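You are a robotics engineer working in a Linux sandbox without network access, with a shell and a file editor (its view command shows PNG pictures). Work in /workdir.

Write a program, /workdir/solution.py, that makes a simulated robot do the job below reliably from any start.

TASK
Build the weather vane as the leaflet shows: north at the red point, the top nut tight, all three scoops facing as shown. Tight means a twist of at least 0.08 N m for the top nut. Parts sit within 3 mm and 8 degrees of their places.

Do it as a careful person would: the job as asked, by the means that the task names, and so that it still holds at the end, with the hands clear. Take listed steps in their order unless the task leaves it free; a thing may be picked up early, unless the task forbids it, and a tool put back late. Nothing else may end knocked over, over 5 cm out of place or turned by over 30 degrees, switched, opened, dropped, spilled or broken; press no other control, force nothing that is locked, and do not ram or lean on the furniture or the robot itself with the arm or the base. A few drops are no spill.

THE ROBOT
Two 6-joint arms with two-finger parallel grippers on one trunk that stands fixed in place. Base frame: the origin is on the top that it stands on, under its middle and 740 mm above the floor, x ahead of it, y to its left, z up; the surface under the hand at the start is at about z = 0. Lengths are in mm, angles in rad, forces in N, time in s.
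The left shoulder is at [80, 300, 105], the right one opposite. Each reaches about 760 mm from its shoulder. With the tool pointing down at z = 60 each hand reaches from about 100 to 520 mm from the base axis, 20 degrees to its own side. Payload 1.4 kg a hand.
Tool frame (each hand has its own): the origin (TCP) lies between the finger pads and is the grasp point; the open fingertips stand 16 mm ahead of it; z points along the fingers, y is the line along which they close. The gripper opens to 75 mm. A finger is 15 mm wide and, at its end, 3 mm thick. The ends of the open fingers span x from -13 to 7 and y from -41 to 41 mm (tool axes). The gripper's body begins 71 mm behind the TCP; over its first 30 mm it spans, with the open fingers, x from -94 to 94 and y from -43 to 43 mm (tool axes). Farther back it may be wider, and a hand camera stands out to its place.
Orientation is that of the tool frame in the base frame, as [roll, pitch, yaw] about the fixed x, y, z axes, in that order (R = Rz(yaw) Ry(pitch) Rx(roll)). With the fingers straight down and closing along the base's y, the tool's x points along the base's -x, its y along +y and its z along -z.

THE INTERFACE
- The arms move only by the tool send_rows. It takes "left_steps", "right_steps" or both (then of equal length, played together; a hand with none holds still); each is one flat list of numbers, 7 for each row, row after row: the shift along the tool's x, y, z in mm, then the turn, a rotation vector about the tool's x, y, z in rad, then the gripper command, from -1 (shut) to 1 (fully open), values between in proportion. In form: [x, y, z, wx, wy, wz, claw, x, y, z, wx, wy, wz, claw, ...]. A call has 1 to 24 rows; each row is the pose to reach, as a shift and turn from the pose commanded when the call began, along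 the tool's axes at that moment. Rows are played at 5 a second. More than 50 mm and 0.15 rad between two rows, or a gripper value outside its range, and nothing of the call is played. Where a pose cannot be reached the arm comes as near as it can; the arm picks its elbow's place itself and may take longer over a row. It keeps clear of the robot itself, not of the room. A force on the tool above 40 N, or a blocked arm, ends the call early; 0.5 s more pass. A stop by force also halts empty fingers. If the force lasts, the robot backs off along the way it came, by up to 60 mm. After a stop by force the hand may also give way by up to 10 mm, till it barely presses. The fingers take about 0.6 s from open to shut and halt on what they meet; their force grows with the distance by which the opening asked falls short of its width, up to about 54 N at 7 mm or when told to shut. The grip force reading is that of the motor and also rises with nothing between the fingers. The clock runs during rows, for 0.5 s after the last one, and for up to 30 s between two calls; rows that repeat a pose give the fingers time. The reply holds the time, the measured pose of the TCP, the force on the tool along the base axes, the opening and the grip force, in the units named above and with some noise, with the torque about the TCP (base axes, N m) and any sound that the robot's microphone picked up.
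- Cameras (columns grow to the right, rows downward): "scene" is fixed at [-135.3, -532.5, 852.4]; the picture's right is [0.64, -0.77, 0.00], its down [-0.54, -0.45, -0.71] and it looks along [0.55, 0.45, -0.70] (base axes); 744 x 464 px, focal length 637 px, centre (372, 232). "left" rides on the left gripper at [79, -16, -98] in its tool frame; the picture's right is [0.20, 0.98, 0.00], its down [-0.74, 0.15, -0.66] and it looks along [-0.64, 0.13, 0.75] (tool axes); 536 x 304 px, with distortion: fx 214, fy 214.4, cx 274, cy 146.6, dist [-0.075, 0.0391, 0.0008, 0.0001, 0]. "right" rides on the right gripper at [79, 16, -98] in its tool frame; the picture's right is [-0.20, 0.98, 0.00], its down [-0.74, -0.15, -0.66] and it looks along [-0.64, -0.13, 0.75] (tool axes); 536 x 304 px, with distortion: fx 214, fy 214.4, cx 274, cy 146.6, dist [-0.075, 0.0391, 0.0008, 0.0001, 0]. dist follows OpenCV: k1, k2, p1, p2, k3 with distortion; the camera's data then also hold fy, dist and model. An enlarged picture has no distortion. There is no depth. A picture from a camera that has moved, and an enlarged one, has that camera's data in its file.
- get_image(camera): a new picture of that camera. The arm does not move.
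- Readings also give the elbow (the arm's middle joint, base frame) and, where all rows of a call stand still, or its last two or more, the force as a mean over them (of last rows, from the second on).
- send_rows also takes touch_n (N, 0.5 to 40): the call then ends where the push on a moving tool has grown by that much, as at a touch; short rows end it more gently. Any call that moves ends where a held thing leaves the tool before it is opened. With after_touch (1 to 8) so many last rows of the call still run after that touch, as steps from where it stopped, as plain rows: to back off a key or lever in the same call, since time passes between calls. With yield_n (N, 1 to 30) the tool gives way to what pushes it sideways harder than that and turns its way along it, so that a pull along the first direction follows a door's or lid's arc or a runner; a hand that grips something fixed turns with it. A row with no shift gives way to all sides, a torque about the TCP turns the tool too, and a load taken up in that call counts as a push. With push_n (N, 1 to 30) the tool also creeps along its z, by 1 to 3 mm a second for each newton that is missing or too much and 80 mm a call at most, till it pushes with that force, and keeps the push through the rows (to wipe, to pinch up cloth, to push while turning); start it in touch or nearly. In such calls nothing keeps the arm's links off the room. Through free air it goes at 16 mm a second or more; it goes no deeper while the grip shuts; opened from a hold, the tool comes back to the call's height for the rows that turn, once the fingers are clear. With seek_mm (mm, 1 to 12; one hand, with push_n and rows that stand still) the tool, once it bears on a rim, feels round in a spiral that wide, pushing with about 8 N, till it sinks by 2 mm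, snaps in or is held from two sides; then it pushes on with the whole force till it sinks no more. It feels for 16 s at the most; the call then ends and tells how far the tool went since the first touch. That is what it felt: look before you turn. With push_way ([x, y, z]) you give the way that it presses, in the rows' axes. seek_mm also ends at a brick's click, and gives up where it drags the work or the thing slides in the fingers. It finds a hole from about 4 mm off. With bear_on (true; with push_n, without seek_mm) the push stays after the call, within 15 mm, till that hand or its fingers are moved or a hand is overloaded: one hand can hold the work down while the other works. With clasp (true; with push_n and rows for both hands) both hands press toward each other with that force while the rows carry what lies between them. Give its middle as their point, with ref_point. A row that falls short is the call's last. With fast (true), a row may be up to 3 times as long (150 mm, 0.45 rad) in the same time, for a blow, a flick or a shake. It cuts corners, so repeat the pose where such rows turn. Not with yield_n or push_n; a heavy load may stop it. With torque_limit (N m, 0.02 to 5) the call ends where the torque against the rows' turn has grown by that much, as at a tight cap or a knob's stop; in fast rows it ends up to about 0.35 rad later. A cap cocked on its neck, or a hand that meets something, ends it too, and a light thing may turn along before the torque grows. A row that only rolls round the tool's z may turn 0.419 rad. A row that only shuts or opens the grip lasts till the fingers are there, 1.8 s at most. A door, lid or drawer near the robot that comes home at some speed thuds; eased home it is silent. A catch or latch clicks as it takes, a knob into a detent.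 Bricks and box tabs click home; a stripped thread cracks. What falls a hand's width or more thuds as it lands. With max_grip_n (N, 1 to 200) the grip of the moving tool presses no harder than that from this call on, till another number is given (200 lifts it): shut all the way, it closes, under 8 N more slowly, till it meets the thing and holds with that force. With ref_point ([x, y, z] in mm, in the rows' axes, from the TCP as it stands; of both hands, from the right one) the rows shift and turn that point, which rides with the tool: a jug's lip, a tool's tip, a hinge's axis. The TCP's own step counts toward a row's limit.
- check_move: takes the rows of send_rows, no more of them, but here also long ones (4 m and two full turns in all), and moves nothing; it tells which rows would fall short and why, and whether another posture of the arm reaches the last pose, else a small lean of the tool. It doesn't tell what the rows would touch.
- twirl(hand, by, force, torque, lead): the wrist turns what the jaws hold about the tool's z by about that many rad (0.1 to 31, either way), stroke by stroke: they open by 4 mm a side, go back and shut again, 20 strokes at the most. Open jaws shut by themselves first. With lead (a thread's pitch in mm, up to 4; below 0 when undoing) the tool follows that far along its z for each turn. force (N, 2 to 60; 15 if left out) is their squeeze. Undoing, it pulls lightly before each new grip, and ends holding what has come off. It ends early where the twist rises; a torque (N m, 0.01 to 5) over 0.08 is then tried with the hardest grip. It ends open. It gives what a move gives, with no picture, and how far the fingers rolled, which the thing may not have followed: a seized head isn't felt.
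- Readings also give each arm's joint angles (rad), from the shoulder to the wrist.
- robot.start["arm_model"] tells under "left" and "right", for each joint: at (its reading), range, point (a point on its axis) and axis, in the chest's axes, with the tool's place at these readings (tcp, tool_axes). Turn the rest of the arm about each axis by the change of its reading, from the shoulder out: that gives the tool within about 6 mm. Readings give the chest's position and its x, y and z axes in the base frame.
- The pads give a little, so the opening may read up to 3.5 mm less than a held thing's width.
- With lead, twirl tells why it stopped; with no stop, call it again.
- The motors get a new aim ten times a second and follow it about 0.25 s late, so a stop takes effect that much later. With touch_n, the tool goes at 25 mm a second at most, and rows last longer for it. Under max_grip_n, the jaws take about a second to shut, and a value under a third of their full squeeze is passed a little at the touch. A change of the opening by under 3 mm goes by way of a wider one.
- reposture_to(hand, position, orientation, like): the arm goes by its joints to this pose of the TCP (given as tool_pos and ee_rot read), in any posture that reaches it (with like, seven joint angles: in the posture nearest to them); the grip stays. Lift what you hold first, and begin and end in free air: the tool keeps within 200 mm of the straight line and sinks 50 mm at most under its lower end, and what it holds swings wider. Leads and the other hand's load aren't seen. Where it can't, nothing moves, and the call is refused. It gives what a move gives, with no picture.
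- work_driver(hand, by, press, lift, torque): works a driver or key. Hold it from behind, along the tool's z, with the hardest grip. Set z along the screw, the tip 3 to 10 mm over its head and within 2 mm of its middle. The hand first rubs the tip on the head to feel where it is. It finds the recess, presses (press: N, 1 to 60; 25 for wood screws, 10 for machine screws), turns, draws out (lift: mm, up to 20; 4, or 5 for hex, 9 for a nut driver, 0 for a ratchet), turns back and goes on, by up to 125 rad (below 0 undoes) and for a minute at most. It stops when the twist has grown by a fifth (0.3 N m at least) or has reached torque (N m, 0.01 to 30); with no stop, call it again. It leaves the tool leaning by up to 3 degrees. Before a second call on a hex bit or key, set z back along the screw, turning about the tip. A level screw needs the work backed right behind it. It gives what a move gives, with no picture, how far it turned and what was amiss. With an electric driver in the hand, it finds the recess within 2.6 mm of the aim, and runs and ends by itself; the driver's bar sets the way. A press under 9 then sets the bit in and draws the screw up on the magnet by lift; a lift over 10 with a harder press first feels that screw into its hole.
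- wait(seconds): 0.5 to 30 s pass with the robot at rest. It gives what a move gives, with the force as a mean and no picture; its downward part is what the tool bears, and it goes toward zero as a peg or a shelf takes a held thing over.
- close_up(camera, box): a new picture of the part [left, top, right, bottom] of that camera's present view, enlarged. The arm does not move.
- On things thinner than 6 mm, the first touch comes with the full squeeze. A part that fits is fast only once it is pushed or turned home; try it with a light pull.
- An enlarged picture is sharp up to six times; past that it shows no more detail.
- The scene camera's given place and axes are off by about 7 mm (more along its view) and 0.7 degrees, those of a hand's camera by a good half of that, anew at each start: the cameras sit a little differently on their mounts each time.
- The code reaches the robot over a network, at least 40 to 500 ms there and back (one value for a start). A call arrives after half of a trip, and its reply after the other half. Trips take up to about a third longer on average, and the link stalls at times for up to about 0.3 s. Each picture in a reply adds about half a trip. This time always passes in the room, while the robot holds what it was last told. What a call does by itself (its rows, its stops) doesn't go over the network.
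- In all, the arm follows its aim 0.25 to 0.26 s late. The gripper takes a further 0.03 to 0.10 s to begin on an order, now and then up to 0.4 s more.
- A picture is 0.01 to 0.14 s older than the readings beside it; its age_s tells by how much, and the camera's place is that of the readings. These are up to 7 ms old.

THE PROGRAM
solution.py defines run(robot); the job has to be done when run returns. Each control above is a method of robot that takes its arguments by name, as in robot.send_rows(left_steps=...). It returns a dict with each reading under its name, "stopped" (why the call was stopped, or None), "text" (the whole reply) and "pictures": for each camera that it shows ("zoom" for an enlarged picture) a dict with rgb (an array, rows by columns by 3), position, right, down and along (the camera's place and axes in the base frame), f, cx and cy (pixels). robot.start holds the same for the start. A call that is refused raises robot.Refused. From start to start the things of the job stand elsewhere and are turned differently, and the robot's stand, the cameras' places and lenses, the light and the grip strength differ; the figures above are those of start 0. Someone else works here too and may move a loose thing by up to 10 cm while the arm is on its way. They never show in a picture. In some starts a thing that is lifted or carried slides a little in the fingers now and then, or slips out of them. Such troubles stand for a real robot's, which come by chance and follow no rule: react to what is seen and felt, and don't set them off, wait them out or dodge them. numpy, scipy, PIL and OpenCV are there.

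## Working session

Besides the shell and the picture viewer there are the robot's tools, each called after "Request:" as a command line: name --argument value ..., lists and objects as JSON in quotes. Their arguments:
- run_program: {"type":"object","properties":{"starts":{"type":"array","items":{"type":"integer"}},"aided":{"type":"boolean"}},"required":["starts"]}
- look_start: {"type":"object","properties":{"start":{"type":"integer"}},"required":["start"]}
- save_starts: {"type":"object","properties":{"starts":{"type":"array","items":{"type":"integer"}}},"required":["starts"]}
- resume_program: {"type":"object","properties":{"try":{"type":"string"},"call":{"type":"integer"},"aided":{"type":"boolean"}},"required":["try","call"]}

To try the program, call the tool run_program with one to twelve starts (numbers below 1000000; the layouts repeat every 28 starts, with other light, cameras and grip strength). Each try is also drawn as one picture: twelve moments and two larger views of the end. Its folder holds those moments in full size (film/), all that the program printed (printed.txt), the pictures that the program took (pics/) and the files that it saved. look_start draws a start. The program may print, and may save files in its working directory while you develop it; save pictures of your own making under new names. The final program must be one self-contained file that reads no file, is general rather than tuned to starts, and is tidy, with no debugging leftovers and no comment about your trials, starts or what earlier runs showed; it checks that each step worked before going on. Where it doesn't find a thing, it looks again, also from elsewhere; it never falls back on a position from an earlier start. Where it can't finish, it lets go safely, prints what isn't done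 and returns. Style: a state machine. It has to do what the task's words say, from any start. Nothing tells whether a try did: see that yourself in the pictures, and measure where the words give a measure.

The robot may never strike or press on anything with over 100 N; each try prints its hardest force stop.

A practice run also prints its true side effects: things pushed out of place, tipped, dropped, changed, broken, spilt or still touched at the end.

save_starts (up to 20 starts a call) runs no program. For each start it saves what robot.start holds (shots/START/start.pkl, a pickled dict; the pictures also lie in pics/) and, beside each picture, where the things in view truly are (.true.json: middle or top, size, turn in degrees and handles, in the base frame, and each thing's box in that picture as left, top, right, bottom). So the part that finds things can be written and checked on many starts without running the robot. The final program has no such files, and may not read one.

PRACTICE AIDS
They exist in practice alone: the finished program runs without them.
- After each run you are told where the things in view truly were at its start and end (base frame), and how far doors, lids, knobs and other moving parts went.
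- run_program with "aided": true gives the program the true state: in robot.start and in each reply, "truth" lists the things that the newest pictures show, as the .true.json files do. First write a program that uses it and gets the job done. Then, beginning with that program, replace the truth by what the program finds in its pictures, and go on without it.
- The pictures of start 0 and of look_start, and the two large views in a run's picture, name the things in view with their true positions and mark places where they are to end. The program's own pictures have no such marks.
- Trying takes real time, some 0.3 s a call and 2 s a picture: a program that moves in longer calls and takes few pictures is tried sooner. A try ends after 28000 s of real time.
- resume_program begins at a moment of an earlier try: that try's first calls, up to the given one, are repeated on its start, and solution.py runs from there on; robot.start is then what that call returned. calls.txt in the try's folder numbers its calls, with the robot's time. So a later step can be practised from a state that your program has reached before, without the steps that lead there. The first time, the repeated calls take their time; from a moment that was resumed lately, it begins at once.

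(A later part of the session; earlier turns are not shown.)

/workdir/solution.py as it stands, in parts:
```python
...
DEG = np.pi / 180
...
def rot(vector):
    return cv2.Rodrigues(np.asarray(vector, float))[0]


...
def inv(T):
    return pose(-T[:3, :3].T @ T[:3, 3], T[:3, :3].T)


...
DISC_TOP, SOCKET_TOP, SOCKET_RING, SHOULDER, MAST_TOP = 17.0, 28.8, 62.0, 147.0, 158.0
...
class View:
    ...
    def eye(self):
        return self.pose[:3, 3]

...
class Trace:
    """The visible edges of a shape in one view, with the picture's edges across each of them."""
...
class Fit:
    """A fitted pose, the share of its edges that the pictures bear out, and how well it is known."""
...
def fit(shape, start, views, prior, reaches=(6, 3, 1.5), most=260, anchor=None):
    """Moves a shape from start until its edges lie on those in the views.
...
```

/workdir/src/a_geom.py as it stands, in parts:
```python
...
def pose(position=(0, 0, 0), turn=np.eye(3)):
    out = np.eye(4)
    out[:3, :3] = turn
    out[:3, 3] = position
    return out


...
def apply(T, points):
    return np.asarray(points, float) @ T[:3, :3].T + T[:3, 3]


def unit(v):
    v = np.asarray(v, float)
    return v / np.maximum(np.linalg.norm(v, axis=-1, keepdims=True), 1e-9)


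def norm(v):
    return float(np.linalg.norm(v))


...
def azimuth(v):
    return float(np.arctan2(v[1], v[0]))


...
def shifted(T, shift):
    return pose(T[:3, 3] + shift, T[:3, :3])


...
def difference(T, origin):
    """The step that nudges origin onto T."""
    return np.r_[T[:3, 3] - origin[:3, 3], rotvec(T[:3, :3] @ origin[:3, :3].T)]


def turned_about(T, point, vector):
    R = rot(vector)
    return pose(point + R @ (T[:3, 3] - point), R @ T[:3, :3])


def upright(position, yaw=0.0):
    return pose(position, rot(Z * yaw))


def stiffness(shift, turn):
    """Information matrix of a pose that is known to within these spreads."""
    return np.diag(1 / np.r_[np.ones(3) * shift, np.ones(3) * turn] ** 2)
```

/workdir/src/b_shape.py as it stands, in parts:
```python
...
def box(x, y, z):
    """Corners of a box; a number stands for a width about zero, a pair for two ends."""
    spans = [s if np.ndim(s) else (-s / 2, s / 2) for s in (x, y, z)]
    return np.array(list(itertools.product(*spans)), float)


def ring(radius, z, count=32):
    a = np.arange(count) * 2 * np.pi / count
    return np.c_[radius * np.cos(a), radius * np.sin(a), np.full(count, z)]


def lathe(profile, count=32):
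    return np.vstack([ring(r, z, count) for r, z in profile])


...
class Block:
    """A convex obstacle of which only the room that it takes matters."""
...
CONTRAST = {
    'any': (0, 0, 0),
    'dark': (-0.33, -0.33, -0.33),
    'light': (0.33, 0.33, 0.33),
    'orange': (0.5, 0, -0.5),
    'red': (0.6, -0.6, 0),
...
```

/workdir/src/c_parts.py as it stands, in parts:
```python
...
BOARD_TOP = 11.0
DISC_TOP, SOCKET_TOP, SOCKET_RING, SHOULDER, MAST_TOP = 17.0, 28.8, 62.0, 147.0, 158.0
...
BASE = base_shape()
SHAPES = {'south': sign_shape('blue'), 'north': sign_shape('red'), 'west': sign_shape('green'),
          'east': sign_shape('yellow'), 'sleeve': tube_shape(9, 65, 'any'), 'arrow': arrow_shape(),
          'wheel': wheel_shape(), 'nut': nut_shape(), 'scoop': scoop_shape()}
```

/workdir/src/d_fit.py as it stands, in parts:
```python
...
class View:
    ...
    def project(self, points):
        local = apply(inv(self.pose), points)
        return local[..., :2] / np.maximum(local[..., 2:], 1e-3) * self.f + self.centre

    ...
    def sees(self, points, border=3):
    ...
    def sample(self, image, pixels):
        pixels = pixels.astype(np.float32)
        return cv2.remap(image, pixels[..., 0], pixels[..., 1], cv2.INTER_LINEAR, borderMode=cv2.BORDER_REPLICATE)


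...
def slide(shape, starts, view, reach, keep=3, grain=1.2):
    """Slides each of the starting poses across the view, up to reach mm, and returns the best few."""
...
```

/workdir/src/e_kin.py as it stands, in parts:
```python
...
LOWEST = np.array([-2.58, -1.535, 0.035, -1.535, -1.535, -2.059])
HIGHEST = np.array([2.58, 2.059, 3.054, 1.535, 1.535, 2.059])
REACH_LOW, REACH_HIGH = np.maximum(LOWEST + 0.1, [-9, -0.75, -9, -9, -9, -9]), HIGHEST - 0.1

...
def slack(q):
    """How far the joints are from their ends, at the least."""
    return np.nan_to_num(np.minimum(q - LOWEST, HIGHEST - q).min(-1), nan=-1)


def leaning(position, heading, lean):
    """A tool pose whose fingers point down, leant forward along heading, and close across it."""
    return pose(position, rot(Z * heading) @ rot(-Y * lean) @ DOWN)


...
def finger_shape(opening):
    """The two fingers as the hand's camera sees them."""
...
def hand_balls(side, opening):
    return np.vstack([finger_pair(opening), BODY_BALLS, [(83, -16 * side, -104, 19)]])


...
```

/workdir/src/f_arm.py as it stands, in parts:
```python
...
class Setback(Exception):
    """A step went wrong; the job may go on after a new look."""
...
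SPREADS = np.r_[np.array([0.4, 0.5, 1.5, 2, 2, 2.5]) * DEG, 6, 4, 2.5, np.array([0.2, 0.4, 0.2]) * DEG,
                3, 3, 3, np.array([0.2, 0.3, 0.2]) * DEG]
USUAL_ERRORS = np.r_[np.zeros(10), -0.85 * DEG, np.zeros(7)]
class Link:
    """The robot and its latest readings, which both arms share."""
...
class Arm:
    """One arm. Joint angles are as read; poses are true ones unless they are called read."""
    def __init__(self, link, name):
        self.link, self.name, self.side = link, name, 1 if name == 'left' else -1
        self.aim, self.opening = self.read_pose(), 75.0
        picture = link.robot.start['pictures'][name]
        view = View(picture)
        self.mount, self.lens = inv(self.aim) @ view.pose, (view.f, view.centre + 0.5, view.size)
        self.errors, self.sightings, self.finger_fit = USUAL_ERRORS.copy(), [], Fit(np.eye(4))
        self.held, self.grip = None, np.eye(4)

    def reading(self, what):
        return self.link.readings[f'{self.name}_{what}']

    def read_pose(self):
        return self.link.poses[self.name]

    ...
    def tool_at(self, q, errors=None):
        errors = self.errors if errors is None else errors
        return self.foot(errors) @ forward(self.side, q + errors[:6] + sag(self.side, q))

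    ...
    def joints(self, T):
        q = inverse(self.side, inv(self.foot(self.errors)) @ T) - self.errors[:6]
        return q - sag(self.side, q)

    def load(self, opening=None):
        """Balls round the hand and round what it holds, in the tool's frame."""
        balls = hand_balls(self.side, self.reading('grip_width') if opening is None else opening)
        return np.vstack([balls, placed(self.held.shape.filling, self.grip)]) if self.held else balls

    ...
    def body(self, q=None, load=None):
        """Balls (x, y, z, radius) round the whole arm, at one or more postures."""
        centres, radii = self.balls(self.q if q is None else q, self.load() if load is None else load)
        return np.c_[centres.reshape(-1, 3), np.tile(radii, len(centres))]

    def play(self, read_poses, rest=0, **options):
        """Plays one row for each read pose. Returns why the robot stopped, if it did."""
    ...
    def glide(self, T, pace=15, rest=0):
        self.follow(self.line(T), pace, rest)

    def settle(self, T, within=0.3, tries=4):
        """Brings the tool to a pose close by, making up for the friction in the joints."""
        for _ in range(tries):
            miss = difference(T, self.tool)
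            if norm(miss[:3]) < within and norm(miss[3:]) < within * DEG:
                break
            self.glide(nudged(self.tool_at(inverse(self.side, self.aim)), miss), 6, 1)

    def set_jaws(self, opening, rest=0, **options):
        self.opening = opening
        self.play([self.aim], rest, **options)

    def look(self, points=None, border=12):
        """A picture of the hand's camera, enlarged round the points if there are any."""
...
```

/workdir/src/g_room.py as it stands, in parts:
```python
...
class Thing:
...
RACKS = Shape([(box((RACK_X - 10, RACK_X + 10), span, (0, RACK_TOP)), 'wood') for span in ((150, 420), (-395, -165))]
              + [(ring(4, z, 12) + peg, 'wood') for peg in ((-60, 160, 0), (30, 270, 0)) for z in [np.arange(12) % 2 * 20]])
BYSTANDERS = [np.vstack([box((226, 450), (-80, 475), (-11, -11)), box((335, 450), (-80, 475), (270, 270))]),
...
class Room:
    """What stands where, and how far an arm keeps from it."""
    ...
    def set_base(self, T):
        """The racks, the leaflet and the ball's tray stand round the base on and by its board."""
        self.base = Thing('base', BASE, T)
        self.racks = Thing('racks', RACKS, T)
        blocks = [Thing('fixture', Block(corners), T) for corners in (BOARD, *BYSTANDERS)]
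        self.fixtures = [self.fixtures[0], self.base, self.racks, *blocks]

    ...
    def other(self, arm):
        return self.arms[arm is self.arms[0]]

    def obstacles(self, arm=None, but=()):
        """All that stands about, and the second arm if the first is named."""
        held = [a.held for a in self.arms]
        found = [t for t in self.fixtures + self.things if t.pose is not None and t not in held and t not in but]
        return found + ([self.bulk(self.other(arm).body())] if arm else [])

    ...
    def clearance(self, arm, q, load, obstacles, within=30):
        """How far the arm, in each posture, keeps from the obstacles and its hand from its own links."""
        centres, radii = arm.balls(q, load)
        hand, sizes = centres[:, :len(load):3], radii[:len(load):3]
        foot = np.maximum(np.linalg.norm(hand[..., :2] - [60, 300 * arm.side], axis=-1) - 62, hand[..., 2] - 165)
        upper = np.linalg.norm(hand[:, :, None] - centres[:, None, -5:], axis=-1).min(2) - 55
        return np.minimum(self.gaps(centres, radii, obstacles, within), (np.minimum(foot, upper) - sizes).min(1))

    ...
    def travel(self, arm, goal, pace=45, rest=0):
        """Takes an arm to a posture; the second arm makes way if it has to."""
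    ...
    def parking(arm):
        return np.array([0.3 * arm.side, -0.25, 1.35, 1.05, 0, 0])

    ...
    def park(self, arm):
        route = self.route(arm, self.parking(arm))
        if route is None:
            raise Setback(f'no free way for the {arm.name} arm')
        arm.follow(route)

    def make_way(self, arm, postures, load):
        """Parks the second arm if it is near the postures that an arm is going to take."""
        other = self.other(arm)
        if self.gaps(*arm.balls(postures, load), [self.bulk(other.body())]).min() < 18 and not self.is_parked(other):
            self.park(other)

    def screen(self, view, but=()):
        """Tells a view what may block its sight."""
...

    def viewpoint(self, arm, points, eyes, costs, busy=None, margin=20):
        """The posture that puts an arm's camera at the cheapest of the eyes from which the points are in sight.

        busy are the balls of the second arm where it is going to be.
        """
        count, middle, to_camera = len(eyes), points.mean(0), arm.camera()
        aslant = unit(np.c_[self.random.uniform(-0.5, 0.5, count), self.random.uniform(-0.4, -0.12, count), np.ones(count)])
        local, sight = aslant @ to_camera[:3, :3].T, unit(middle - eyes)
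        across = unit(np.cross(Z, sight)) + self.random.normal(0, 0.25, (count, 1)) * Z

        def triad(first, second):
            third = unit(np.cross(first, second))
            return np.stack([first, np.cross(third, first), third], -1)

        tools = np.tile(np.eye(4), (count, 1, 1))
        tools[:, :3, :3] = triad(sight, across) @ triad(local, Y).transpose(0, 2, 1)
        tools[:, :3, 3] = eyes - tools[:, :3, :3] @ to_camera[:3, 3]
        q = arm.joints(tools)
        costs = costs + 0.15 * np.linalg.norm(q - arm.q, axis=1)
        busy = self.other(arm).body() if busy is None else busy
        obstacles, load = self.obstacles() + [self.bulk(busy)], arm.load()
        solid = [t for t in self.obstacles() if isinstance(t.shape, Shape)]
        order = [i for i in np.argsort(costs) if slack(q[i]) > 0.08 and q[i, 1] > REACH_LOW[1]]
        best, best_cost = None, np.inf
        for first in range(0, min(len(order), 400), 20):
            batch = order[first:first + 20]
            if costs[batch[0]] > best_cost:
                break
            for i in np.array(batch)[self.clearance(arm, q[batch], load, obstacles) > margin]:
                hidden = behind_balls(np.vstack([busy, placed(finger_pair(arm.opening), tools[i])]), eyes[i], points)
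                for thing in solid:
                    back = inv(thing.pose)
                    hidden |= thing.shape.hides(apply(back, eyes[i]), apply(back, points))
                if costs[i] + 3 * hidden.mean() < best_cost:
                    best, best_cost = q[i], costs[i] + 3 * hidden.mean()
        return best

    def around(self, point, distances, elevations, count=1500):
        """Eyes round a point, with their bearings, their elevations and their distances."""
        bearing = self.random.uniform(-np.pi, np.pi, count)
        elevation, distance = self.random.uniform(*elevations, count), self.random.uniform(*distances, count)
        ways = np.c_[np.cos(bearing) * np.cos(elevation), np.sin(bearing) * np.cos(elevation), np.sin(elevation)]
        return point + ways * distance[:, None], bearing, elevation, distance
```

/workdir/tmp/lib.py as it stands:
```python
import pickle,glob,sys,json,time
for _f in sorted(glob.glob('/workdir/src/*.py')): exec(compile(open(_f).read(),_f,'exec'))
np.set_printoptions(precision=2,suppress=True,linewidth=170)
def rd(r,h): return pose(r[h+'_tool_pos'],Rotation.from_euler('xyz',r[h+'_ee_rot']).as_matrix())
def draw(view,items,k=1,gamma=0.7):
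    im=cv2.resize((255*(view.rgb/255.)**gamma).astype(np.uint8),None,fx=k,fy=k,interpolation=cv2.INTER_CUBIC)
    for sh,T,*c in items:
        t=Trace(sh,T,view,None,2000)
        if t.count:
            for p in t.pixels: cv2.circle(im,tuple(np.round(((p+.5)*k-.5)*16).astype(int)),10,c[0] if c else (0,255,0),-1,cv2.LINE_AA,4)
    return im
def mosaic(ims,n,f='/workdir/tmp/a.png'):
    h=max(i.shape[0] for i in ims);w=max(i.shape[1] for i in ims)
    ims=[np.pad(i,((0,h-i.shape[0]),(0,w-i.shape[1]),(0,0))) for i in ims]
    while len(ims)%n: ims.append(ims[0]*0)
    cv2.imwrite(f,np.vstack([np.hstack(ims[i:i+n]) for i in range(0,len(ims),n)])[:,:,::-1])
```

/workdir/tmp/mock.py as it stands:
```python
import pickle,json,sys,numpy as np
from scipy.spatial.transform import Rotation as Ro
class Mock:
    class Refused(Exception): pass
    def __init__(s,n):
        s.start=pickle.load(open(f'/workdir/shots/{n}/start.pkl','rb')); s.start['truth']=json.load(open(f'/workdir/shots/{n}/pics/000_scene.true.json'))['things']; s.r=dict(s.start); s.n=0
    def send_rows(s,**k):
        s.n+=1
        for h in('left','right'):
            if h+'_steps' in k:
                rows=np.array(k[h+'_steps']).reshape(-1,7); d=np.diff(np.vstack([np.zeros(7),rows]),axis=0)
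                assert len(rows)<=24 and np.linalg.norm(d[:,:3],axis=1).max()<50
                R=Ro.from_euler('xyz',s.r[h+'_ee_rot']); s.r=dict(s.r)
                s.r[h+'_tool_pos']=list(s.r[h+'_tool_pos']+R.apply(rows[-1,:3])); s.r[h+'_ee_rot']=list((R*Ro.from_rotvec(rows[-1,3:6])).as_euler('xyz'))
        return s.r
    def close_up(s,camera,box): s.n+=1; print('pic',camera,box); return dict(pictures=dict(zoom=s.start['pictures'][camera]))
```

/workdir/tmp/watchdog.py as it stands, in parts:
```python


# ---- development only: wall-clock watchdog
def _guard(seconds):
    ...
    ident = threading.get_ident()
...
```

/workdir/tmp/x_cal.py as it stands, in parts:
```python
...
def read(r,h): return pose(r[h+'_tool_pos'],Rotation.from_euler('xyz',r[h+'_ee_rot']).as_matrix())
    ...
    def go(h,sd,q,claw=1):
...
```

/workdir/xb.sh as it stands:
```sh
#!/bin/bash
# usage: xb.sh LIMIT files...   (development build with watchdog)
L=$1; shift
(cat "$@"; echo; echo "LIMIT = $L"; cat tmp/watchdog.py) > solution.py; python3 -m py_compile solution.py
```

```bash
cd /workdir; python3 - <<'EOF'
s=open('src/g_room.py').read()
s=s.replace("[(ring(4, z, 12) + peg, 'wood') for peg in ((-60, 160, 0), (30, 270, 0)) for z in [np.arange(12) % 2 * 20]])","[(lathe([(4, 0), (4, 20)], 12) + peg, 'wood') for peg in ((-60, 160, 0), (30, 270, 0))])")
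s=s.replace("return np.array([0.3 * arm.side, -0.25, 1.35, 1.05, 0, 0])","return np.array([0.45 * arm.side, -0.35, 1.6, 1.1, 0, 0])")
s=s.replace("def viewpoint(self, arm, points, eyes, costs, busy=None, margin=20):","def viewpoint(self, arm, points, eyes, costs, busy=None, margin=20, taste=None):")
s=s.replace("        busy are the balls of the second arm where it is going to be.\n","        busy are the balls of the second arm where it is going to be; taste gives the cost of postures.\n")
s=s.replace("across = unit(np.cross(Z, sight)) + self.random.normal(0, 0.25, (count, 1)) * Z","across = np.cross(Z, sight) + self.random.normal(0, 0.8, (count, 3))")
s=s.replace("costs = costs + 0.15 * np.linalg.norm(q - arm.q, axis=1)","costs = costs + 0.12 * np.linalg.norm(q - arm.q, axis=1) + (taste(q) if taste else 0)")
s=s.replace("order = [i for i in np.argsort(costs) if slack(q[i]) > 0.08 and q[i, 1] > REACH_LOW[1]]","order = np.argsort(costs)\n        order = order[comfort(q[order]) > 0]")
s=s.replace("for i in np.array(batch)[","for i in batch[")
s=s.replace("def around(self, point, distances, elevations, count=1500):","def around(self, point, distances, elevations, count=4000):")
open('src/g_room.py','w').write(s)
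s=open('src/e_kin.py').read()
s=s.replace('''def leaning(''','''def comfort(q):
    """How far the joints are inside the range that is planned with."""
    return np.nan_to_num(np.minimum(q - REACH_LOW, REACH_HIGH - q).min(-1), nan=-1)


def leaning(''')
s=s.replace("np.maximum(LOWEST + 0.1, [-9, -0.75, -9, -9, -9, -9]), HIGHEST - 0.1","np.r_[-2.0, -0.75, LOWEST[2:] + 0.06], np.r_[2.0, HIGHEST[1:] - 0.06]")
open('src/e_kin.py','w').write(s)
EOF
cat > src/h_cal.py <<'EOF'


# ---------------------------------------------------------------- finding the base and calibrating on it

def whitener(info, shift, turn):
    """Turns the misfit of a pose into units of its spread, which is at least shift and turn."""
    spread = np.linalg.inv(info + stiffness(50, 0.5)) + np.linalg.inv(stiffness(shift, turn))
    return np.linalg.cholesky(np.linalg.inv(spread)).T


def sight_fingers(room, arm):
    """Measures where an arm's camera sits by looking at its open fingers."""
    shape = finger_shape(arm.reading('grip_width'))
    view = arm.look(apply(arm.tool, box((-10, 10), 90, (-25, 16))), 20)
    view.pose = arm.mount
    found = fit(shape, np.eye(4), [view], stiffness(3, 0.3 * DEG), (8, 5, 3, 2))
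    if found.score > 0.45:
        arm.fingers = inv(arm.mount) @ found.pose, whitener(found.info + stiffness(9, 0.3 * DEG), 0.6, 1)


def fit_base(view, guesses, reach):
    """The base as one view shows it, wherever that puts it."""
    best = Fit(guesses[0])
    for start in slide(BASE, guesses, view, reach, 3, 2.0):
        found = fit(BASE, start.pose, [view], stiffness(15, 4 * DEG), (10, 6, 3, 1.5, 1.2))
        best = max(best, found, key=lambda f: f.score)
        if best.score > 0.6:
            break
    return best


def redness(view, points):
    colours = view.sample(view.log, view.project(points)[None])[0]
    return float(np.median(colours @ CONTRAST['red']))


def search_base(view):
    """Looks for the base all over the space in front of the robot, and for the red point on it."""
    found = []
    for x, y in itertools.product((230, 330, 430), range(-200, 301, 100)):
        guesses = [upright((x, y, BOARD_TOP), yaw * DEG) for yaw in range(-40, 41, 10)]
        if view.sees(apply(guesses[0], ring(60, DISC_TOP, 8))).all():
            found += slide(BASE, guesses, view, 65, 1, 3.0)
    best = Fit(np.eye(4))
    for start in sorted(found, key=lambda f: -f.score)[:3]:
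        sizes = [shifted(start.pose, (start.pose[:3, 3] - view.eye) * share) for share in (-0.06, 0, 0.06)]
        best = max(best, fit_base(view, sizes, 15), key=lambda f: f.score)
    ways = [best.pose @ upright((0, 0, 0), k * np.pi / 2) for k in range(4)]
    reds = np.array([redness(view, apply(T, box((20, 32), 6, (DISC_TOP, DISC_TOP)))) for T in ways])
    if best.score < 0.42 or reds.max() < np.median(reds) + 0.15:
        return None
    return Fit(ways[reds.argmax()], best.score, best.info)


def note_base(arm, view, found):
    arm.sightings.append((arm.q, inv(view.pose) @ found.pose, whitener(found.info, 0.3, 0.12 * DEG)))


def calibrate(room, base):
    """Fits the errors of both arms, and the place of the base, to all that the cameras have seen."""
    def misfits(values):
        place, out = upright((*values[:2], BOARD_TOP), values[2]), []
        for arm, scaled in zip(room.arms, values[3:].reshape(2, -1)):
            errors = USUAL_ERRORS + SPREADS * scaled
            camera = arm.camera(errors)
            out.append(scaled)
            if arm.fingers:
                out.append(arm.fingers[1] @ difference(camera @ arm.fingers[0], np.eye(4)))
            if arm.sightings:
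                q, seen, weights = (np.array(column) for column in zip(*arm.sightings))
                T = arm.tool_at(q, errors) @ camera @ seen
                turns = Rotation.from_matrix(T[:, :3, :3] @ place[:3, :3].T).as_rotvec()
                out.append(np.einsum('nij,nj->ni', weights, np.c_[T[:, :3, 3] - place[:3, 3], turns]).ravel())
        return np.concatenate(out)

    start = np.concatenate([base[:2, 3], [azimuth(base[:3, 0])]] + [(a.errors - USUAL_ERRORS) / SPREADS for a in room.arms])
    values = least_squares(misfits, start, loss='soft_l1', f_scale=2, max_nfev=25, ftol=1e-3).x
    for arm, scaled in zip(room.arms, values[3:].reshape(2, -1)):
        arm.errors = USUAL_ERRORS + SPREADS * scaled
    room.set_base(upright((*values[:2], BOARD_TOP), values[2]))


def find_base(room):
    """Raises both arms and looks down from one place after another until the base is found."""
    for arm in room.arms:
        room.park(arm)
        sight_fingers(room, arm)
    room.fixtures.append(Thing('unknown', Block(np.vstack([box((150, 900), 1600, (0, 175)), box((600, 900), 1600, (0, 300))])), np.eye(4)))
    for attempt, y in enumerate((60, 30, 200, -120, 100, 0)):
        arm, middle = room.arms[attempt % 2], np.array([300, y, 30.0])
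        eyes, _, elevation, _ = room.around(middle, (340, 420), (45 * DEG, 80 * DEG))
        q = room.viewpoint(arm, middle + box(200, 300, 0), eyes, -elevation, margin=25)
        if q is not None:
            room.travel(arm, q, rest=2)
            view = room.screen(arm.look())
            found = search_base(view)
            if found:
                note_base(arm, view, found)
                return calibrate(room, found.pose)
    raise Setback('the base was not found')


def learn_arm(room, arm, count=6):
    """Looks at the base in postures that differ as much as they can, to learn the arm's errors."""
    tried = [q for q, _, _ in arm.sightings]

    def sameness(q):
        return -np.min([np.linalg.norm((q - old) * [1, 1, 1, 1, 0.8, 0.6], axis=1) for old in tried or [arm.q]], 0)

    for _ in range(2 * count):
        if len(arm.sightings) >= count:
            return
        base = room.base.pose
        points = apply(base, np.vstack([ring(80, DISC_TOP, 12), [[0, 0, MAST_TOP]]]))
        eyes, _, _, distance = room.around(base[:3, 3] + 50 * Z, (210, 330), (20 * DEG, 70 * DEG))
        sure = len(arm.sightings) > 1
        q = room.viewpoint(arm, points, eyes, distance / 400, margin=22 if sure else 29, taste=sameness if sure else None)
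        if q is None:
            continue
        tried.append(q)
        room.travel(arm, q, rest=2)
        view = room.screen(arm.look(points, 10 if sure else 30), [room.base])
        turns = (0,) if sure else (-5 * DEG, 0, 5 * DEG)
        sight = base[:3, 3] - view.eye
        guesses = [shifted(turned_about(base, base[:3, 3], unit(sight) * turn), sight * share)
                   for turn in turns for share in ((0,) if sure else (-0.04, 0, 0.04))]
        found = fit_base(view, guesses, 15 if sure else 45)
        print('base', arm.name, round(found.score, 2), difference(found.pose, base) * [1, 1, 1, 57, 57, 57])
        if found.score > 0.42:
            note_base(arm, view, found)
            calibrate(room, base)
    if len(arm.sightings) < 3:
        raise Setback(f'the {arm.name} camera does not find the base')
EOF
sed -i 's/self.errors, self.sightings, self.finger_fit = USUAL_ERRORS.copy(), \[\], Fit(np.eye(4))/self.errors, self.sightings, self.fingers = USUAL_ERRORS.copy(), [], None/' src/f_arm.py
cat > src/j_grip.py <<'EOF'


# ---------------------------------------------------------------- choosing a grip

SIGNS = ('south', 'north', 'west', 'east')
BACK_OFF = 48.0


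def grip_table(kind):
    """Tool poses in a part's frame that grip it, with the part's width between the pads and a cost."""
    rows = []

    def add(turn, point, width, cost, depths):
        for depth, extra in depths:
            rows.append((pose(point, turn) @ pose((3, 0, -depth)), width, cost + extra))

    def lean_turn(heading, lean):
        return leaning((0, 0, 0), heading * DEG, lean * DEG)[:3, :3]

    if kind in SIGNS:
        for heading, lean in itertools.product((90, 270), range(-90, 91, 10)):
            add(lean_turn(heading, lean), (0, 0, 33), 5, abs(lean - 10) / 90, ((6, 0), (11, 0.3)))
        for heading, lean in itertools.product((0, 180), range(-100, 101, 10)):
            add(lean_turn(heading, lean), (0, 0, 31), 34, 1.2 + abs(lean) / 200, ((7, 0), (11, 0.2), (13, 0.5)))
    elif kind == 'scoop':
        for spin, lean in itertools.product(range(-75, 76, 15), range(-180, 180, 15)):
            for flip in (0, 180):
                turn = rot(X * spin * DEG) @ lean_turn(180, lean) @ rot(Z * flip * DEG)
                cost = abs(spin) / 70 + 0.3 * bool(flip) + abs(lean - 55) / 200
                add(turn, (-1.5, 0, 0), 40, cost, ((6, 0), (10, 0.4)))
    else:
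        width, heights, ideal = {'sleeve': (18, ((54, 0), (44, 0.3), (32.5, 0.5), (21, 0.6), (11, 0.6)), 45),
                                 'arrow': (19, ((33, 0), (26, 0.3)), 35), 'wheel': (24, ((12.5, 0),), 30),
                                 'nut': (26, ((10.5, 0),), 35)}[kind]
        for heading, lean, (height, cost) in itertools.product(range(0, 360, 15), range(-30, 151, 10), heights):
            add(lean_turn(heading, lean), (0, 0, height), width, cost + abs(lean - ideal) / 80, ((6, 0), (10.5, 0.3)))
    poses, widths, costs = (np.array(column) for column in zip(*rows))
    good = np.ones(len(poses), bool)
    for width in np.unique(widths):
        for spare, back in ((3, 0), (14, 0), (14, 12), (14, 25)):
            balls, some = hand_balls(0, width + spare), good & (widths == width)
            centres = (balls[:, :3] - back * Z) @ poses[some, :3, :3].transpose(0, 2, 1) + poses[some, None, :3, 3]
            good[some] = (SHAPES[kind].gap(centres, balls[:, 3] + 1) - balls[:, 3]).min(1) > 0.8
    return poses[good], widths[good], costs[good]


grip_table = functools.lru_cache(grip_table)


def raised_by(T, heights):
    """Poses (..., 4, 4) moved up by each of the heights, which make a new last axis."""
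    return T[..., None, :, :] + np.array([pose(Z * height) - np.eye(4) for height in heights])


def backed_by(T, distances):
    return T[..., None, :, :] @ np.array([pose(-Z * distance) for distance in distances])


def strain(q):
    """The cost of a row of postures (..., n, 6): none where all joints are well inside their ranges."""
    spare = comfort(q).min(-1)
    return np.where(spare > 0, 1.5 * np.maximum(1 - spare / 0.22, 0) ** 2 + 0.1 * np.abs(q[..., 0, 4]), np.inf)


def squeeze(gap, least):
    """The cost of passing an obstacle at this distance."""
    return np.where(gap > least, 1.5 * np.maximum(1 - (gap - least) / 8, 0) ** 2, np.inf)


class Goal:
    """Poses that are equally good for a part, and how far above them its way down begins."""

    def __init__(self, poses, rise, costs=0.0):
        self.poses, self.rise = np.array(poses), rise
        self.costs = np.zeros(len(self.poses)) + costs


class Plan:
    def __init__(self, arm, grip, width, spare, goal, cost):
        self.arm, self.grip, self.width, self.spare, self.goal, self.cost = arm, grip, width, spare, goal, cost


class Planner:
    """Finds grips by which a part can be taken from where it is and be set where it is to go."""

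    def __init__(self, room, thing):
        self.room, self.thing = room, thing
        self.grips, self.widths, self.costs = grip_table(thing.kind)
        self.obstacles = room.obstacles(but=[thing])

    def taking(self, arm, tools):
        return arm.joints(np.concatenate([backed_by(tools, (0, 12, 28, BACK_OFF)), raised_by(tools, (20,))], -3))

    def setting(self, arm, tools, rise):
        heights = np.linspace(0, rise, int(rise / 30) + 2)
        return arm.joints(np.concatenate([backed_by(tools, (0, 15, 35)), raised_by(tools, heights[1:])], -3))

    def room_to_take(self, arm, q, width):
        """The cost of the room round the open fingers, and how much wider than the part they open."""
        best = np.inf, 0
        for spare, extra in ((24, 0), (14, 0.3), (8, 0.9)):
            gap = self.room.clearance(arm, q, hand_balls(arm.side, width + spare), self.obstacles, 10)
            best = min(best, (extra + float(squeeze(gap.min(), 1.0)), spare))
            if best[0] <= extra + 0.3:
                break
        return best

    def room_to_set(self, arm, q, width):
        gap = self.room.clearance(arm, q, hand_balls(arm.side, width + 9), self.obstacles, 10)
        return float(squeeze(gap.min(), 1.0))

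    def plan(self, start, goal, arms, extra=0.0, effort=500):
        """The cheapest plan from a start pose to a goal, or None; extra is a cost for each arm and grip."""
        pairs, postures = [], {}
        for a, arm in enumerate(arms):
            take = self.taking(arm, start @ self.grips)
            costs = self.costs + strain(take) + (np.zeros((len(arms), len(self.grips))) + extra)[a]
            some = np.nonzero(np.isfinite(costs))[0]
            tools = goal.poses[None] @ self.grips[some, None]
            ends = arm.joints(raised_by(tools, (0, goal.rise)))
            total = costs[some, None] + goal.costs + strain(ends) + 0.15 * np.abs(ends[..., 0, 5])
            pairs += [(total[i, k], a, some[i], k) for i, k in zip(*np.nonzero(np.isfinite(total)))]
            postures[a] = take
        best, taken, checks = None, {}, 0
        for cost, a, i, k in sorted(pairs):
            if checks > effort or (best and best.cost <= cost + 0.1):
                break
            if (a, i) not in taken:
                taken[a, i], checks = self.room_to_take(arms[a], postures[a][i], self.widths[i]), checks + 1
            cost += taken[a, i][0]
            if cost < (best.cost - 0.1 if best else np.inf):
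                q, checks = self.setting(arms[a], goal.poses[k] @ self.grips[i], goal.rise), checks + 1
                cost += self.room_to_set(arms[a], q, self.widths[i]) if comfort(q).min() > 0 else np.inf
                if cost < (best.cost if best else np.inf):
                    best = Plan(arms[a], self.grips[i], self.widths[i], taken[a, i][1], goal.poses[k], cost)
        return best
EOF
cat > tmp/offl.py <<'EOF'
exec(open('/workdir/tmp/lib.py').read())
sys.path.insert(0,'/workdir/tmp')
from mock import Mock
def truths(n):
    tr={}
    for c in('scene','left','right'):
        for t in json.load(open(f'/workdir/shots/{n}/pics/000_{c}.true.json'))['things']: tr[(t['name'],tuple(t['centre']))]=t
    return list(tr.values())
def mkroom(n):
    link=Link(Mock(n)); room=Room([Arm(link,'left'),Arm(link,'right')]); tr=truths(n)
    b=[t for t in tr if 'base' in t['name']][0]['centre']; room.set_base(upright((b[0],b[1],11)))
    return room,tr
EOF
python3 - <<'EOF'
exec(open('/workdir/tmp/offl.py').read())
for k in SHAPES:
    t=time.time(); g=grip_table(k); print(k,len(g[0]),round(time.time()-t,2))
for t in truths(0): print({k:v for k,v in t.items() if k!='box'})
EOF
```

```text
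south 202 0.01
north 202 0.01
west 202 0.01
east 202 0.01
sleeve 4560 0.44
arrow 564 0.28
wheel 27 0.12
nut 912 0.07
scoop 626 0.14
{'name': 'north sign', 'centre': [465.0, 250.0, 38.0], 'size': [34.0, 5.0, 46.0], 'yaw': -90.0, 'tilt': 0, 'foot_top_z': [15.0, 61.0]}
{'name': 'east sign', 'centre': [465.0, 390.0, 38.0], 'size': [34.0, 5.0, 46.0], 'yaw': -90.0, 'tilt': 0, 'foot_top_z': [15.0, 61.0]}
{'name': 'south sign', 'centre': [465.0, 180.0, 38.0], 'size': [34.0, 5.0, 46.0], 'yaw': -90.0, 'tilt': 0, 'foot_top_z': [15.0, 61.0]}
{'name': 'west sign', 'centre': [465.0, 320.0, 38.0], 'size': [34.0, 5.0, 46.0], 'yaw': -90.0, 'tilt': 0, 'foot_top_z': [15.0, 61.0]}
{'name': 'mast sleeve', 'centre': [369.0, 196.0, 44.0], 'size': [18.0, 18.0, 65.0], 'yaw': -12.0, 'tilt': 0, 'foot_top_z': [11.0, 76.0]}
{'name': 'wind arrow', 'centre': [186.0, 103.0, 34.0], 'size': [178.0, 19.0, 45.0], 'yaw': 103.0, 'tilt': 0, 'foot_top_z': [11.0, 56.0]}
{'name': 'three-armed wheel', 'centre': [553.0, -355.0, 18.0], 'size': [117.0, 135.0, 20.0], 'yaw': 7.0, 'tilt': 8, 'foot_top_z': [-1.0, 38.0]}
{'name': 'wind scoop', 'centre': [317.0, -227.0, 19.0], 'size': [40.0, 20.0, 58.0], 'yaw': 78.0, 'tilt': 75, 'foot_top_z': [1.0, 37.0]}
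{'name': 'wind scoop', 'centre': [361.0, -262.0, 19.0], 'size': [40.0, 20.0, 58.0], 'yaw': 117.0, 'tilt': 75, 'foot_top_z': [1.0, 37.0]}
{'name': 'wind scoop', 'centre': [402.0, -390.0, 19.0], 'size': [40.0, 20.0, 58.0], 'yaw': 91.0, 'tilt': 75, 'foot_top_z': [1.0, 37.0]}
{'name': 'top nut', 'centre': [210.0, -149.0, 22.0], 'size': [26.0, 26.0, 22.0], 'yaw': -34.0, 'tilt': 0, 'foot_top_z': [11.0, 33.0]}
{'name': 'tennis ball', 'centre': [357.0, 515.0, 33.0], 'size': [66.0, 66.0, 66.0], 'yaw': 96.0, 'tilt': 0, 'foot_top_z': [0.0, 66.0]}
{'name': 'weather vane leaflet', 'centre': [661.0, 218.0, 133.0], 'size': [420.0, 193.0, 265.0], 'yaw': -88.0, 'tilt': 0, 'foot_top_z': [0.0, 265.0]}
{'name': 'grey play board', 'centre': [360.0, 0.0, 16.0], 'size': [900.0, 350.0, 31.0], 'yaw': -90.0, 'tilt': 0, 'foot_top_z': [0.0, 31.0]}
{'name': 'compass base', 'centre': [320.0, 0.0, 90.0], 'size': [160.0, 160.0, 158.0], 'yaw': -90.0, 'tilt': 0, 'foot_top_z': [11.0, 169.0]}
```

```bash
cd /workdir; python3 - <<'EOF'
s=open('src/j_grip.py').read()
a=s.index("        width, heights, ideal = {"); b=s.index("    poses, widths, costs = (np.array")
s=s[:a]+'''        width, heights, ideal = {'sleeve': (18, ((55, 0), (44, 0.4)), 45), 'arrow': (19, ((33, 0), (27, 0.3)), 35),
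                                 'wheel': (24, ((13, 0), (15.5, 0.3), (18, 0.9)), 30), 'nut': (26, ((11, 0),), 35)}[kind]
        for heading, lean, (height, cost) in itertools.product(range(0, 360, 15), range(-20, 121, 10), heights):
            add(lean_turn(heading, lean), (0, 0, height), width, cost + abs(lean - ideal) / 80, ((6, 0), (10.5, 0.3)))
'''+s[b:]
open('src/j_grip.py','w').write(s)
EOF
cat > src/k_work.py <<'EOF'


# ---------------------------------------------------------------- taking and setting down

SIGN_TURNS = {'north': 0, 'west': 1, 'south': 2, 'east': 3}
SIGN_SEAT = SOCKET_TOP - 12
STACK = {'sleeve': DISC_TOP, 'arrow': DISC_TOP + 65, 'wheel': DISC_TOP + 110, 'nut': SHOULDER}


def goal_of(room, kind):
    base = room.base.pose
    if kind in SIGNS:
        seat = base @ upright((0, 0, 0), SIGN_TURNS[kind] * np.pi / 2) @ pose((SOCKET_RING, 0, SIGN_SEAT))
        return Goal([seat, seat @ upright((0, 0, 0), np.pi)], 24)
    return Goal([base @ upright((0, 0, STACK[kind]), yaw * DEG) for yaw in range(0, 360, 10)], MAST_TOP - STACK[kind] + 12)


def look_at(room, arm, thing, spread=(2.5, 3 * DEG)):
    """Where a thing is by one close look at where it is thought to be."""
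    view = room.screen(arm.look(thing.corners), [thing])
    starts = [Fit(thing.pose)] + slide(thing.shape, [thing.pose], view, 10, 1, 0.7)
    found = max((fit(thing.shape, start.pose, [view], stiffness(*spread), (4, 2.5, 1.5, 1), anchor=thing.pose)
                 for start in starts), key=lambda f: f.score)
    show('look ' + thing.kind, view, [(thing.shape, found.pose)], found, thing.pose)
    return found


def look_in_hand(room, arm):
    thing = arm.held
    thing.pose = arm.tool @ arm.grip
    view = room.screen(arm.look(thing.corners), [thing])
    thing.pose = arm.tool @ arm.grip
    found = fit(thing.shape, thing.pose, [view], stiffness(2, 3 * DEG), (4, 2.5, 1.5, 1))
    show('hand ' + thing.kind, view, [(thing.shape, found.pose)], found, thing.pose)
    arm.grip = inv(arm.tool) @ found.pose
    return found


def take(room, thing, plan, force):
    arm = plan.arm
    arm.opening = plan.width + plan.spare
    q = arm.joints(backed_by(thing.pose @ plan.grip, (0, BACK_OFF)))
    room.make_way(arm, q, arm.load())
    room.travel(arm, q[1], rest=1)
    thing.pose = look_at(room, arm, thing).pose
    tool = thing.pose @ plan.grip
    arm.glide(backed_by(tool, [25])[0], 20)
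    arm.glide(tool, 8, 1)
    arm.settle(tool, 0.7, 2)
    arm.set_jaws(0, 2, max_grip_n=force)
    report(arm, 'shut')
    arm.held, arm.grip = thing, inv(arm.tool) @ thing.pose
    arm.glide(shifted(arm.tool, 20 * thing.pose[:3, 2] if thing.kind in SIGNS else 20 * Z), 5)
    report(arm, 'lifted')
    look_in_hand(room, arm)


def side_view(room, arm, postures, points):
    """Sends the second arm to where it sees the points across the first one's line of sight."""
    helper = room.other(arm)
    middle = points.mean(0)
    own = azimuth((arm.tool_at(postures[0]) @ arm.camera())[:3, 3] - middle)
    eyes, bearing, elevation, distance = room.around(middle, (150, 330), (5 * DEG, 50 * DEG))
    costs = 1.5 * np.cos(bearing - own) ** 2 + distance / 400 + np.abs(elevation - 20 * DEG)
    q = room.viewpoint(helper, points, eyes, costs, arm.body(postures, hand_balls(arm.side, arm.reading('grip_width') + 6)), 18)
    if q is not None:
        room.travel(helper, q, rest=1)
    return q is not None


def measure(room, arm, arms, target, points):
    """Where the held part is against the target, by pictures that show both."""
    thing, views = arm.held, [a.look(points) for a in arms]
    thing.pose = arm.tool @ arm.grip
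    for view in views:
        room.screen(view, [target])
        found = fit(target.shape, target.pose, [view], stiffness(1.0, 0.15 * DEG), (3, 2, 1.2, 0.8))
        show('anchor', view, [(target.shape, found.pose)], found, target.pose)
        if found.score > 0.3:
            view.pose = target.pose @ inv(found.pose) @ view.pose
        room.screen(view, [thing])
    found = fit(thing.shape, thing.pose, views, stiffness(2, 3 * DEG), (4, 2.5, 1.5, 1, 0.8))
    for view in views:
        show('held', view, [(thing.shape, found.pose)], found, thing.pose)
    arm.grip = inv(arm.tool) @ found.pose
    return found
EOF
cat > tmp/dev.py <<'EOF'

# ---- development helpers
import pickle, time, os
np.set_printoptions(precision=2, suppress=True, linewidth=170)
_shown = [0]
def show(name, view, items, found=None, before=None):
    im = (255 * (view.rgb / 255.) ** 0.7).astype(np.uint8).copy()
    for sh, T in items:
        t = Trace(sh, T, view, None, 400)
        if t.count:
            for p in t.pixels: cv2.circle(im, tuple(np.round(p * 16).astype(int)), 10, (0, 255, 0), -1, cv2.LINE_AA, 4)
    _shown[0] += 1
    text = '%03d %s' % (_shown[0], name) + (' %.2f' % found.score if found else '')
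    cv2.putText(im, text, (4, 14), 0, 0.5, (255, 0, 255), 1)
    os.makedirs('dbg', exist_ok=True)
    cv2.imwrite('dbg/%03d.jpg' % _shown[0], im[:, :, ::-1])
    keep = dict(vars(view)); keep.pop('log'); keep['blockers'] = [(_kind(s), T, m) for s, T, m in view.blockers]
    pickle.dump((name, keep, [(_kind(s), T) for s, T in items], before), open('dbg/%03d.pkl' % _shown[0], 'wb'))
    print(text, difference(found.pose, before) * [1, 1, 1, 57.3, 57.3, 57.3] if before is not None else '')
def _kind(s):
    return next((k for k, v in {**SHAPES, 'base': BASE, 'racks': RACKS}.items() if v is s), None)
def report(arm, what, ref=None):
    r = arm.link.readings; d = difference(arm.read_pose(), arm.aim) * [1, 1, 1, 57.3, 57.3, 57.3]
    extra = [l for l in r['text'].split('\n') if not l.startswith(('left', 'right', 'clock', 'chest', 'truth'))]
    print('  [%d t%.0f] %s lag' % (CALLS[0], r['clock'], what), d, 'F', np.array(r.get(arm.name + '_mean force', arm.reading('contact_force'))), 'w', arm.reading('grip_width'), arm.reading('gripper_force'),
          '' if ref is None else difference(arm.tool @ arm.grip, ref) * [1, 1, 1, 57.3, 57.3, 57.3], r['stopped'] or '', ' '.join(extra)[:300])
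CALLS = [0]; SPENT = {}
class Counting:
    def __init__(self, robot): self._r = robot; self.start = robot.start; self.Refused = robot.Refused
    def __getattr__(self, name):
        def call(**k):
            t = time.time(); out = getattr(self._r, name)(**k); CALLS[0] += 1
            s = SPENT.setdefault(name, [0, 0]); s[0] += 1; s[1] += round(time.time() - t, 2)
            return out
        return call
def save(room, name, **more):
    state = dict(calls=CALLS[0], base=room.base.pose, things=[(t.kind, t.pose) for t in room.things], more=more,
                 arms=[dict(aim=a.aim, opening=a.opening, mount=a.mount, lens=a.lens, errors=a.errors, sightings=a.sightings, fingers=a.fingers, grip=a.grip, held=room.things.index(a.held) if a.held else None) for a in room.arms])
    pickle.dump(state, open(name + '.pkl', 'wb')); print('SAVED', name, 'after call', CALLS[0], 'cpu %.0f' % time.process_time(), SPENT)
def load(robot, path):
    state = pickle.load(open(path, 'rb')); link = Link(robot); arms = []
    things = [Thing(k, SHAPES[k], T) for k, T in state['things']]
    for name, d in zip(('left', 'right'), state['arms']):
        a = Arm.__new__(Arm); vars(a).update(d, link=link, name=name, side=1 if name == 'left' else -1)
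        a.held = None if d['held'] is None else things[d['held']]; arms.append(a)
    room = Room(arms); room.set_base(state['base']); room.things = things; CALLS[0] = state['calls']
    return room, state['more']
def from_truth(room, truth):
    b = [t for t in truth if 'base' in t['name']][0]['centre']; W = room.base.pose @ inv(upright((b[0], b[1], 11)))
    for t in truth:
        kind = [k for k in SHAPES if k in t['name']]
        if kind and kind[0] != 'scoop':
            sh = SHAPES[kind[0]]; yaw = t['yaw'] * DEG + (np.pi / 2 if kind[0] in SIGNS else 0)
            T = upright(t['centre'], yaw) @ pose((0, 0, -t['size'][2] / 2))
            room.things.append(Thing(kind[0], sh, W @ T))
def all_truth(n):
    import json
    tr = {}
    for c in ('scene', 'left', 'right'):
        for t in json.load(open(f'/workdir/shots/{n % 28}/pics/000_{c}.true.json'))['things']: tr[(t['name'], tuple(t['centre']))] = t
    return list(tr.values())
def start_number():
    return int(os.path.basename(os.getcwd()).split('start')[1].split('_')[0])
EOF
cat > tmp/x1.py <<'EOF'

def run(robot):
    robot = Counting(robot); link = Link(robot); room = Room([Arm(link, 'left'), Arm(link, 'right')])
    find_base(room)
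    for arm in room.arms:
        room.park(room.other(arm)); learn_arm(room, arm)
        print(arm.name, arm.errors[:6] / DEG, arm.errors[6:9], arm.errors[9:12] / DEG, arm.errors[12:15], arm.errors[15:] / DEG, arm.fingers is not None)
    print('base', room.base.pose[:3, 3], azimuth(room.base.pose[:3, 0]) / DEG)
    from_truth(room, all_truth(start_number()))
    save(room, 'cal')
    for kind in SIGNS:
        thing = [t for t in room.things if t.kind == kind][0]
        goal = goal_of(room, kind)
        plan = Planner(room, thing).plan(thing.pose, goal, room.arms); arm = plan.arm
        take(room, thing, plan, 30)
        seat = plan.goal
        q = arm.joints(raised_by(seat @ inv(arm.grip), (24, 0)))
        room.make_way(arm, q, arm.load()); room.travel(arm, q[0])
        points = apply(seat, box(14, 26, (4, 40)))
        arms = [room.other(arm), arm] if side_view(room, arm, q, points) else [arm]
        points = apply(seat, box(20, 40, (0, 62)))
        measure(room, arm, arms, room.base, points)
        above = shifted(seat, 15 * Z)
        arm.glide(above @ inv(arm.grip), 4, 2); report(arm, 'above', seat)
        for _ in range(3):
            arm.settle(above @ inv(arm.grip), 0.2, 1); report(arm, 'settle', seat)
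        measure(room, arm, arms, room.base, points)
        for _ in range(3):
            arm.settle(above @ inv(arm.grip), 0.2, 1); report(arm, 'settle', seat)
        save(room, 'above_' + kind, seat=seat)
        for _ in range(9):
            arm.play([shifted(arm.aim, -Z), shifted(arm.aim, -2 * Z)], 2); report(arm, 'down', seat)
        measure(room, arm, arms, room.base, points); report(arm, 'seen', seat)
        arm.aim = arm.read_pose()
        arm.set_jaws(plan.width + 9, 1); arm.held = None; thing.pose = seat
        arm.glide(backed_by(arm.tool, [35])[0])
        for a in arms:
            found = look_at(room, a, thing)
        save(room, 'done_' + kind)
EOF
cat > tmp/mock.py <<'EOF'
import pickle,json,sys,numpy as np
from scipy.spatial.transform import Rotation as Ro
class Mock:
    class Refused(Exception): pass
    def __init__(s,n):
        s.start=pickle.load(open(f'/workdir/shots/{n}/start.pkl','rb')); s.r=dict(s.start,text='',stopped=None); s.n=0; s.rows=0; s.pics=0
        s.M={h:np.linalg.inv(s.T(h))@s.C(s.start['pictures'][h]) for h in('left','right')}
    def T(s,h):
        T=np.eye(4); T[:3,:3]=Ro.from_euler('xyz',s.r[h+'_ee_rot']).as_matrix(); T[:3,3]=s.r[h+'_tool_pos']; return T
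    def C(s,p):
        T=np.eye(4); T[:3]=np.c_[p['right'],p['down'],p['along'],p['position']]; return T
    def send_rows(s,**k):
        s.n+=1
        for h in('left','right'):
            if h+'_steps' in k:
                rows=np.array(k[h+'_steps']).reshape(-1,7); a=np.vstack([np.zeros(7),rows]); s.rows+=len(rows)
                R=Ro.from_rotvec(a[:,3:6]); f=3 if k.get('fast') else 1
                assert len(rows)<=24 and np.linalg.norm(np.diff(a[:,:3],axis=0),axis=1).max()<50*f and (R[1:]*R[:-1].inv()).magnitude().max()<0.15*f and np.isfinite(rows).all()
                R=Ro.from_euler('xyz',s.r[h+'_ee_rot']); s.r=dict(s.r,clock=s.r['clock']+len(rows)/5+0.5)
                s.r[h+'_tool_pos']=list(s.r[h+'_tool_pos']+R.apply(rows[-1,:3])); s.r[h+'_ee_rot']=list((R*Ro.from_rotvec(rows[-1,3:6])).as_euler('xyz'))
                s.r[h+'_grip_width']=37.5*(1+rows[-1,6])
        return s.r
    def pic(s,h):
        s.pics+=1; C=s.T(h)@s.M[h]; p=dict(s.start['pictures'][h]); p.pop('dist')
        return dict(p,right=C[:3,0],down=C[:3,1],along=C[:3,2],position=C[:3,3])
    def close_up(s,camera,box): return dict(pictures=dict(zoom=s.pic(camera)))
    def get_image(s,camera): return dict(pictures={camera:s.pic(camera)})
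    def wait(s,seconds): return s.r
EOF
./xb.sh 1500 src/*.py tmp/dev.py tmp/x1.py; mkdir -p tmp/m_start0; cd tmp/m_start0; cat > ../mt.py <<'EOF'
import sys; sys.path[:0]=['/workdir/tmp','/workdir']
import solution as S, numpy as np
from mock import Mock
n=S.start_number(); b=[t for t in S.all_truth(n) if 'base' in t['name']][0]['centre']; B=S.upright((b[0],b[1],11))
S.search_base=lambda v:S.Fit(B,.7,S.stiffness(.3,.002))
S.fit_base=lambda v,g,r:S.Fit(B,.7,S.stiffness(.3,.002))
S.fit=lambda sh,st,*a,anchor=None,**k:S.Fit(st if anchor is None else anchor,.7,S.stiffness(.3,.002))
S.show=lambda *a,**k:None; S.report=lambda *a,**k:None
m=Mock(n); S.run(m); print(m.n,m.rows,m.pics,m.r['clock'])
EOF
timeout 300 python3 ../mt.py 2>&1 | tail -40
```

```text
base left 0.7 [0. 0. 0. 0. 0. 0.]
base left 0.7 [0. 0. 0. 0. 0. 0.]
base left 0.7 [0. 0. 0. 0. 0. 0.]
base left 0.7 [0. 0. 0. 0. 0. 0.]
base left 0.7 [0. 0. 0. 0. 0. 0.]
left [0. 0. 0. 0. 0. 0.] [0. 0. 0.] [ 0.   -0.85  0.  ] [0. 0. 0.] [0. 0. 0.] True
base right 0.7 [0. 0. 0. 0. 0. 0.]
base right 0.7 [0. 0. 0. 0. 0. 0.]
base right 0.7 [0. 0. 0. 0. 0. 0.]
base right 0.7 [0. 0. 0. 0. 0. 0.]
base right 0.7 [0. 0. 0. 0. 0. 0.]
base right 0.7 [0. 0. 0. 0. 0. 0.]
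right [0. 0. 0. 0. 0. 0.] [0. 0. 0.] [ 0.   -0.85  0.  ] [0. 0. 0.] [0. 0. 0.] True
base [320.   0.  11.] 0.0
SAVED cal after call 34 cpu 4 {'send_rows': [20, 0.0], 'close_up': [13, 0.0], 'get_image': [1, 0.0]}
SAVED above_south after call 46 cpu 4 {'send_rows': [28, 0.0], 'close_up': [17, 0.0], 'get_image': [1, 0.0]}
SAVED done_south after call 59 cpu 4 {'send_rows': [39, 0.0], 'close_up': [19, 0.0], 'get_image': [1, 0.0]}
SAVED above_north after call 73 cpu 5 {'send_rows': [47, 0.0], 'close_up': [25, 0.0], 'get_image': [1, 0.0]}
SAVED done_north after call 88 cpu 5 {'send_rows': [58, 0.0], 'close_up': [29, 0.0], 'get_image': [1, 0.0]}
SAVED above_west after call 104 cpu 6 {'send_rows': [68, 0.0], 'close_up': [35, 0.0], 'get_image': [1, 0.0]}
SAVED done_west after call 119 cpu 6 {'send_rows': [79, 0.0], 'close_up': [39, 0.0], 'get_image': [1, 0.0]}
SAVED above_east after call 134 cpu 7 {'send_rows': [88, 0.0], 'close_up': [45, 0.0], 'get_image': [1, 0.0]}
SAVED done_east after call 149 cpu 7 {'send_rows': [99, 0.0], 'close_up': [49, 0.0], 'get_image': [1, 0.0]}
99 757 50 200.90000000000012
```

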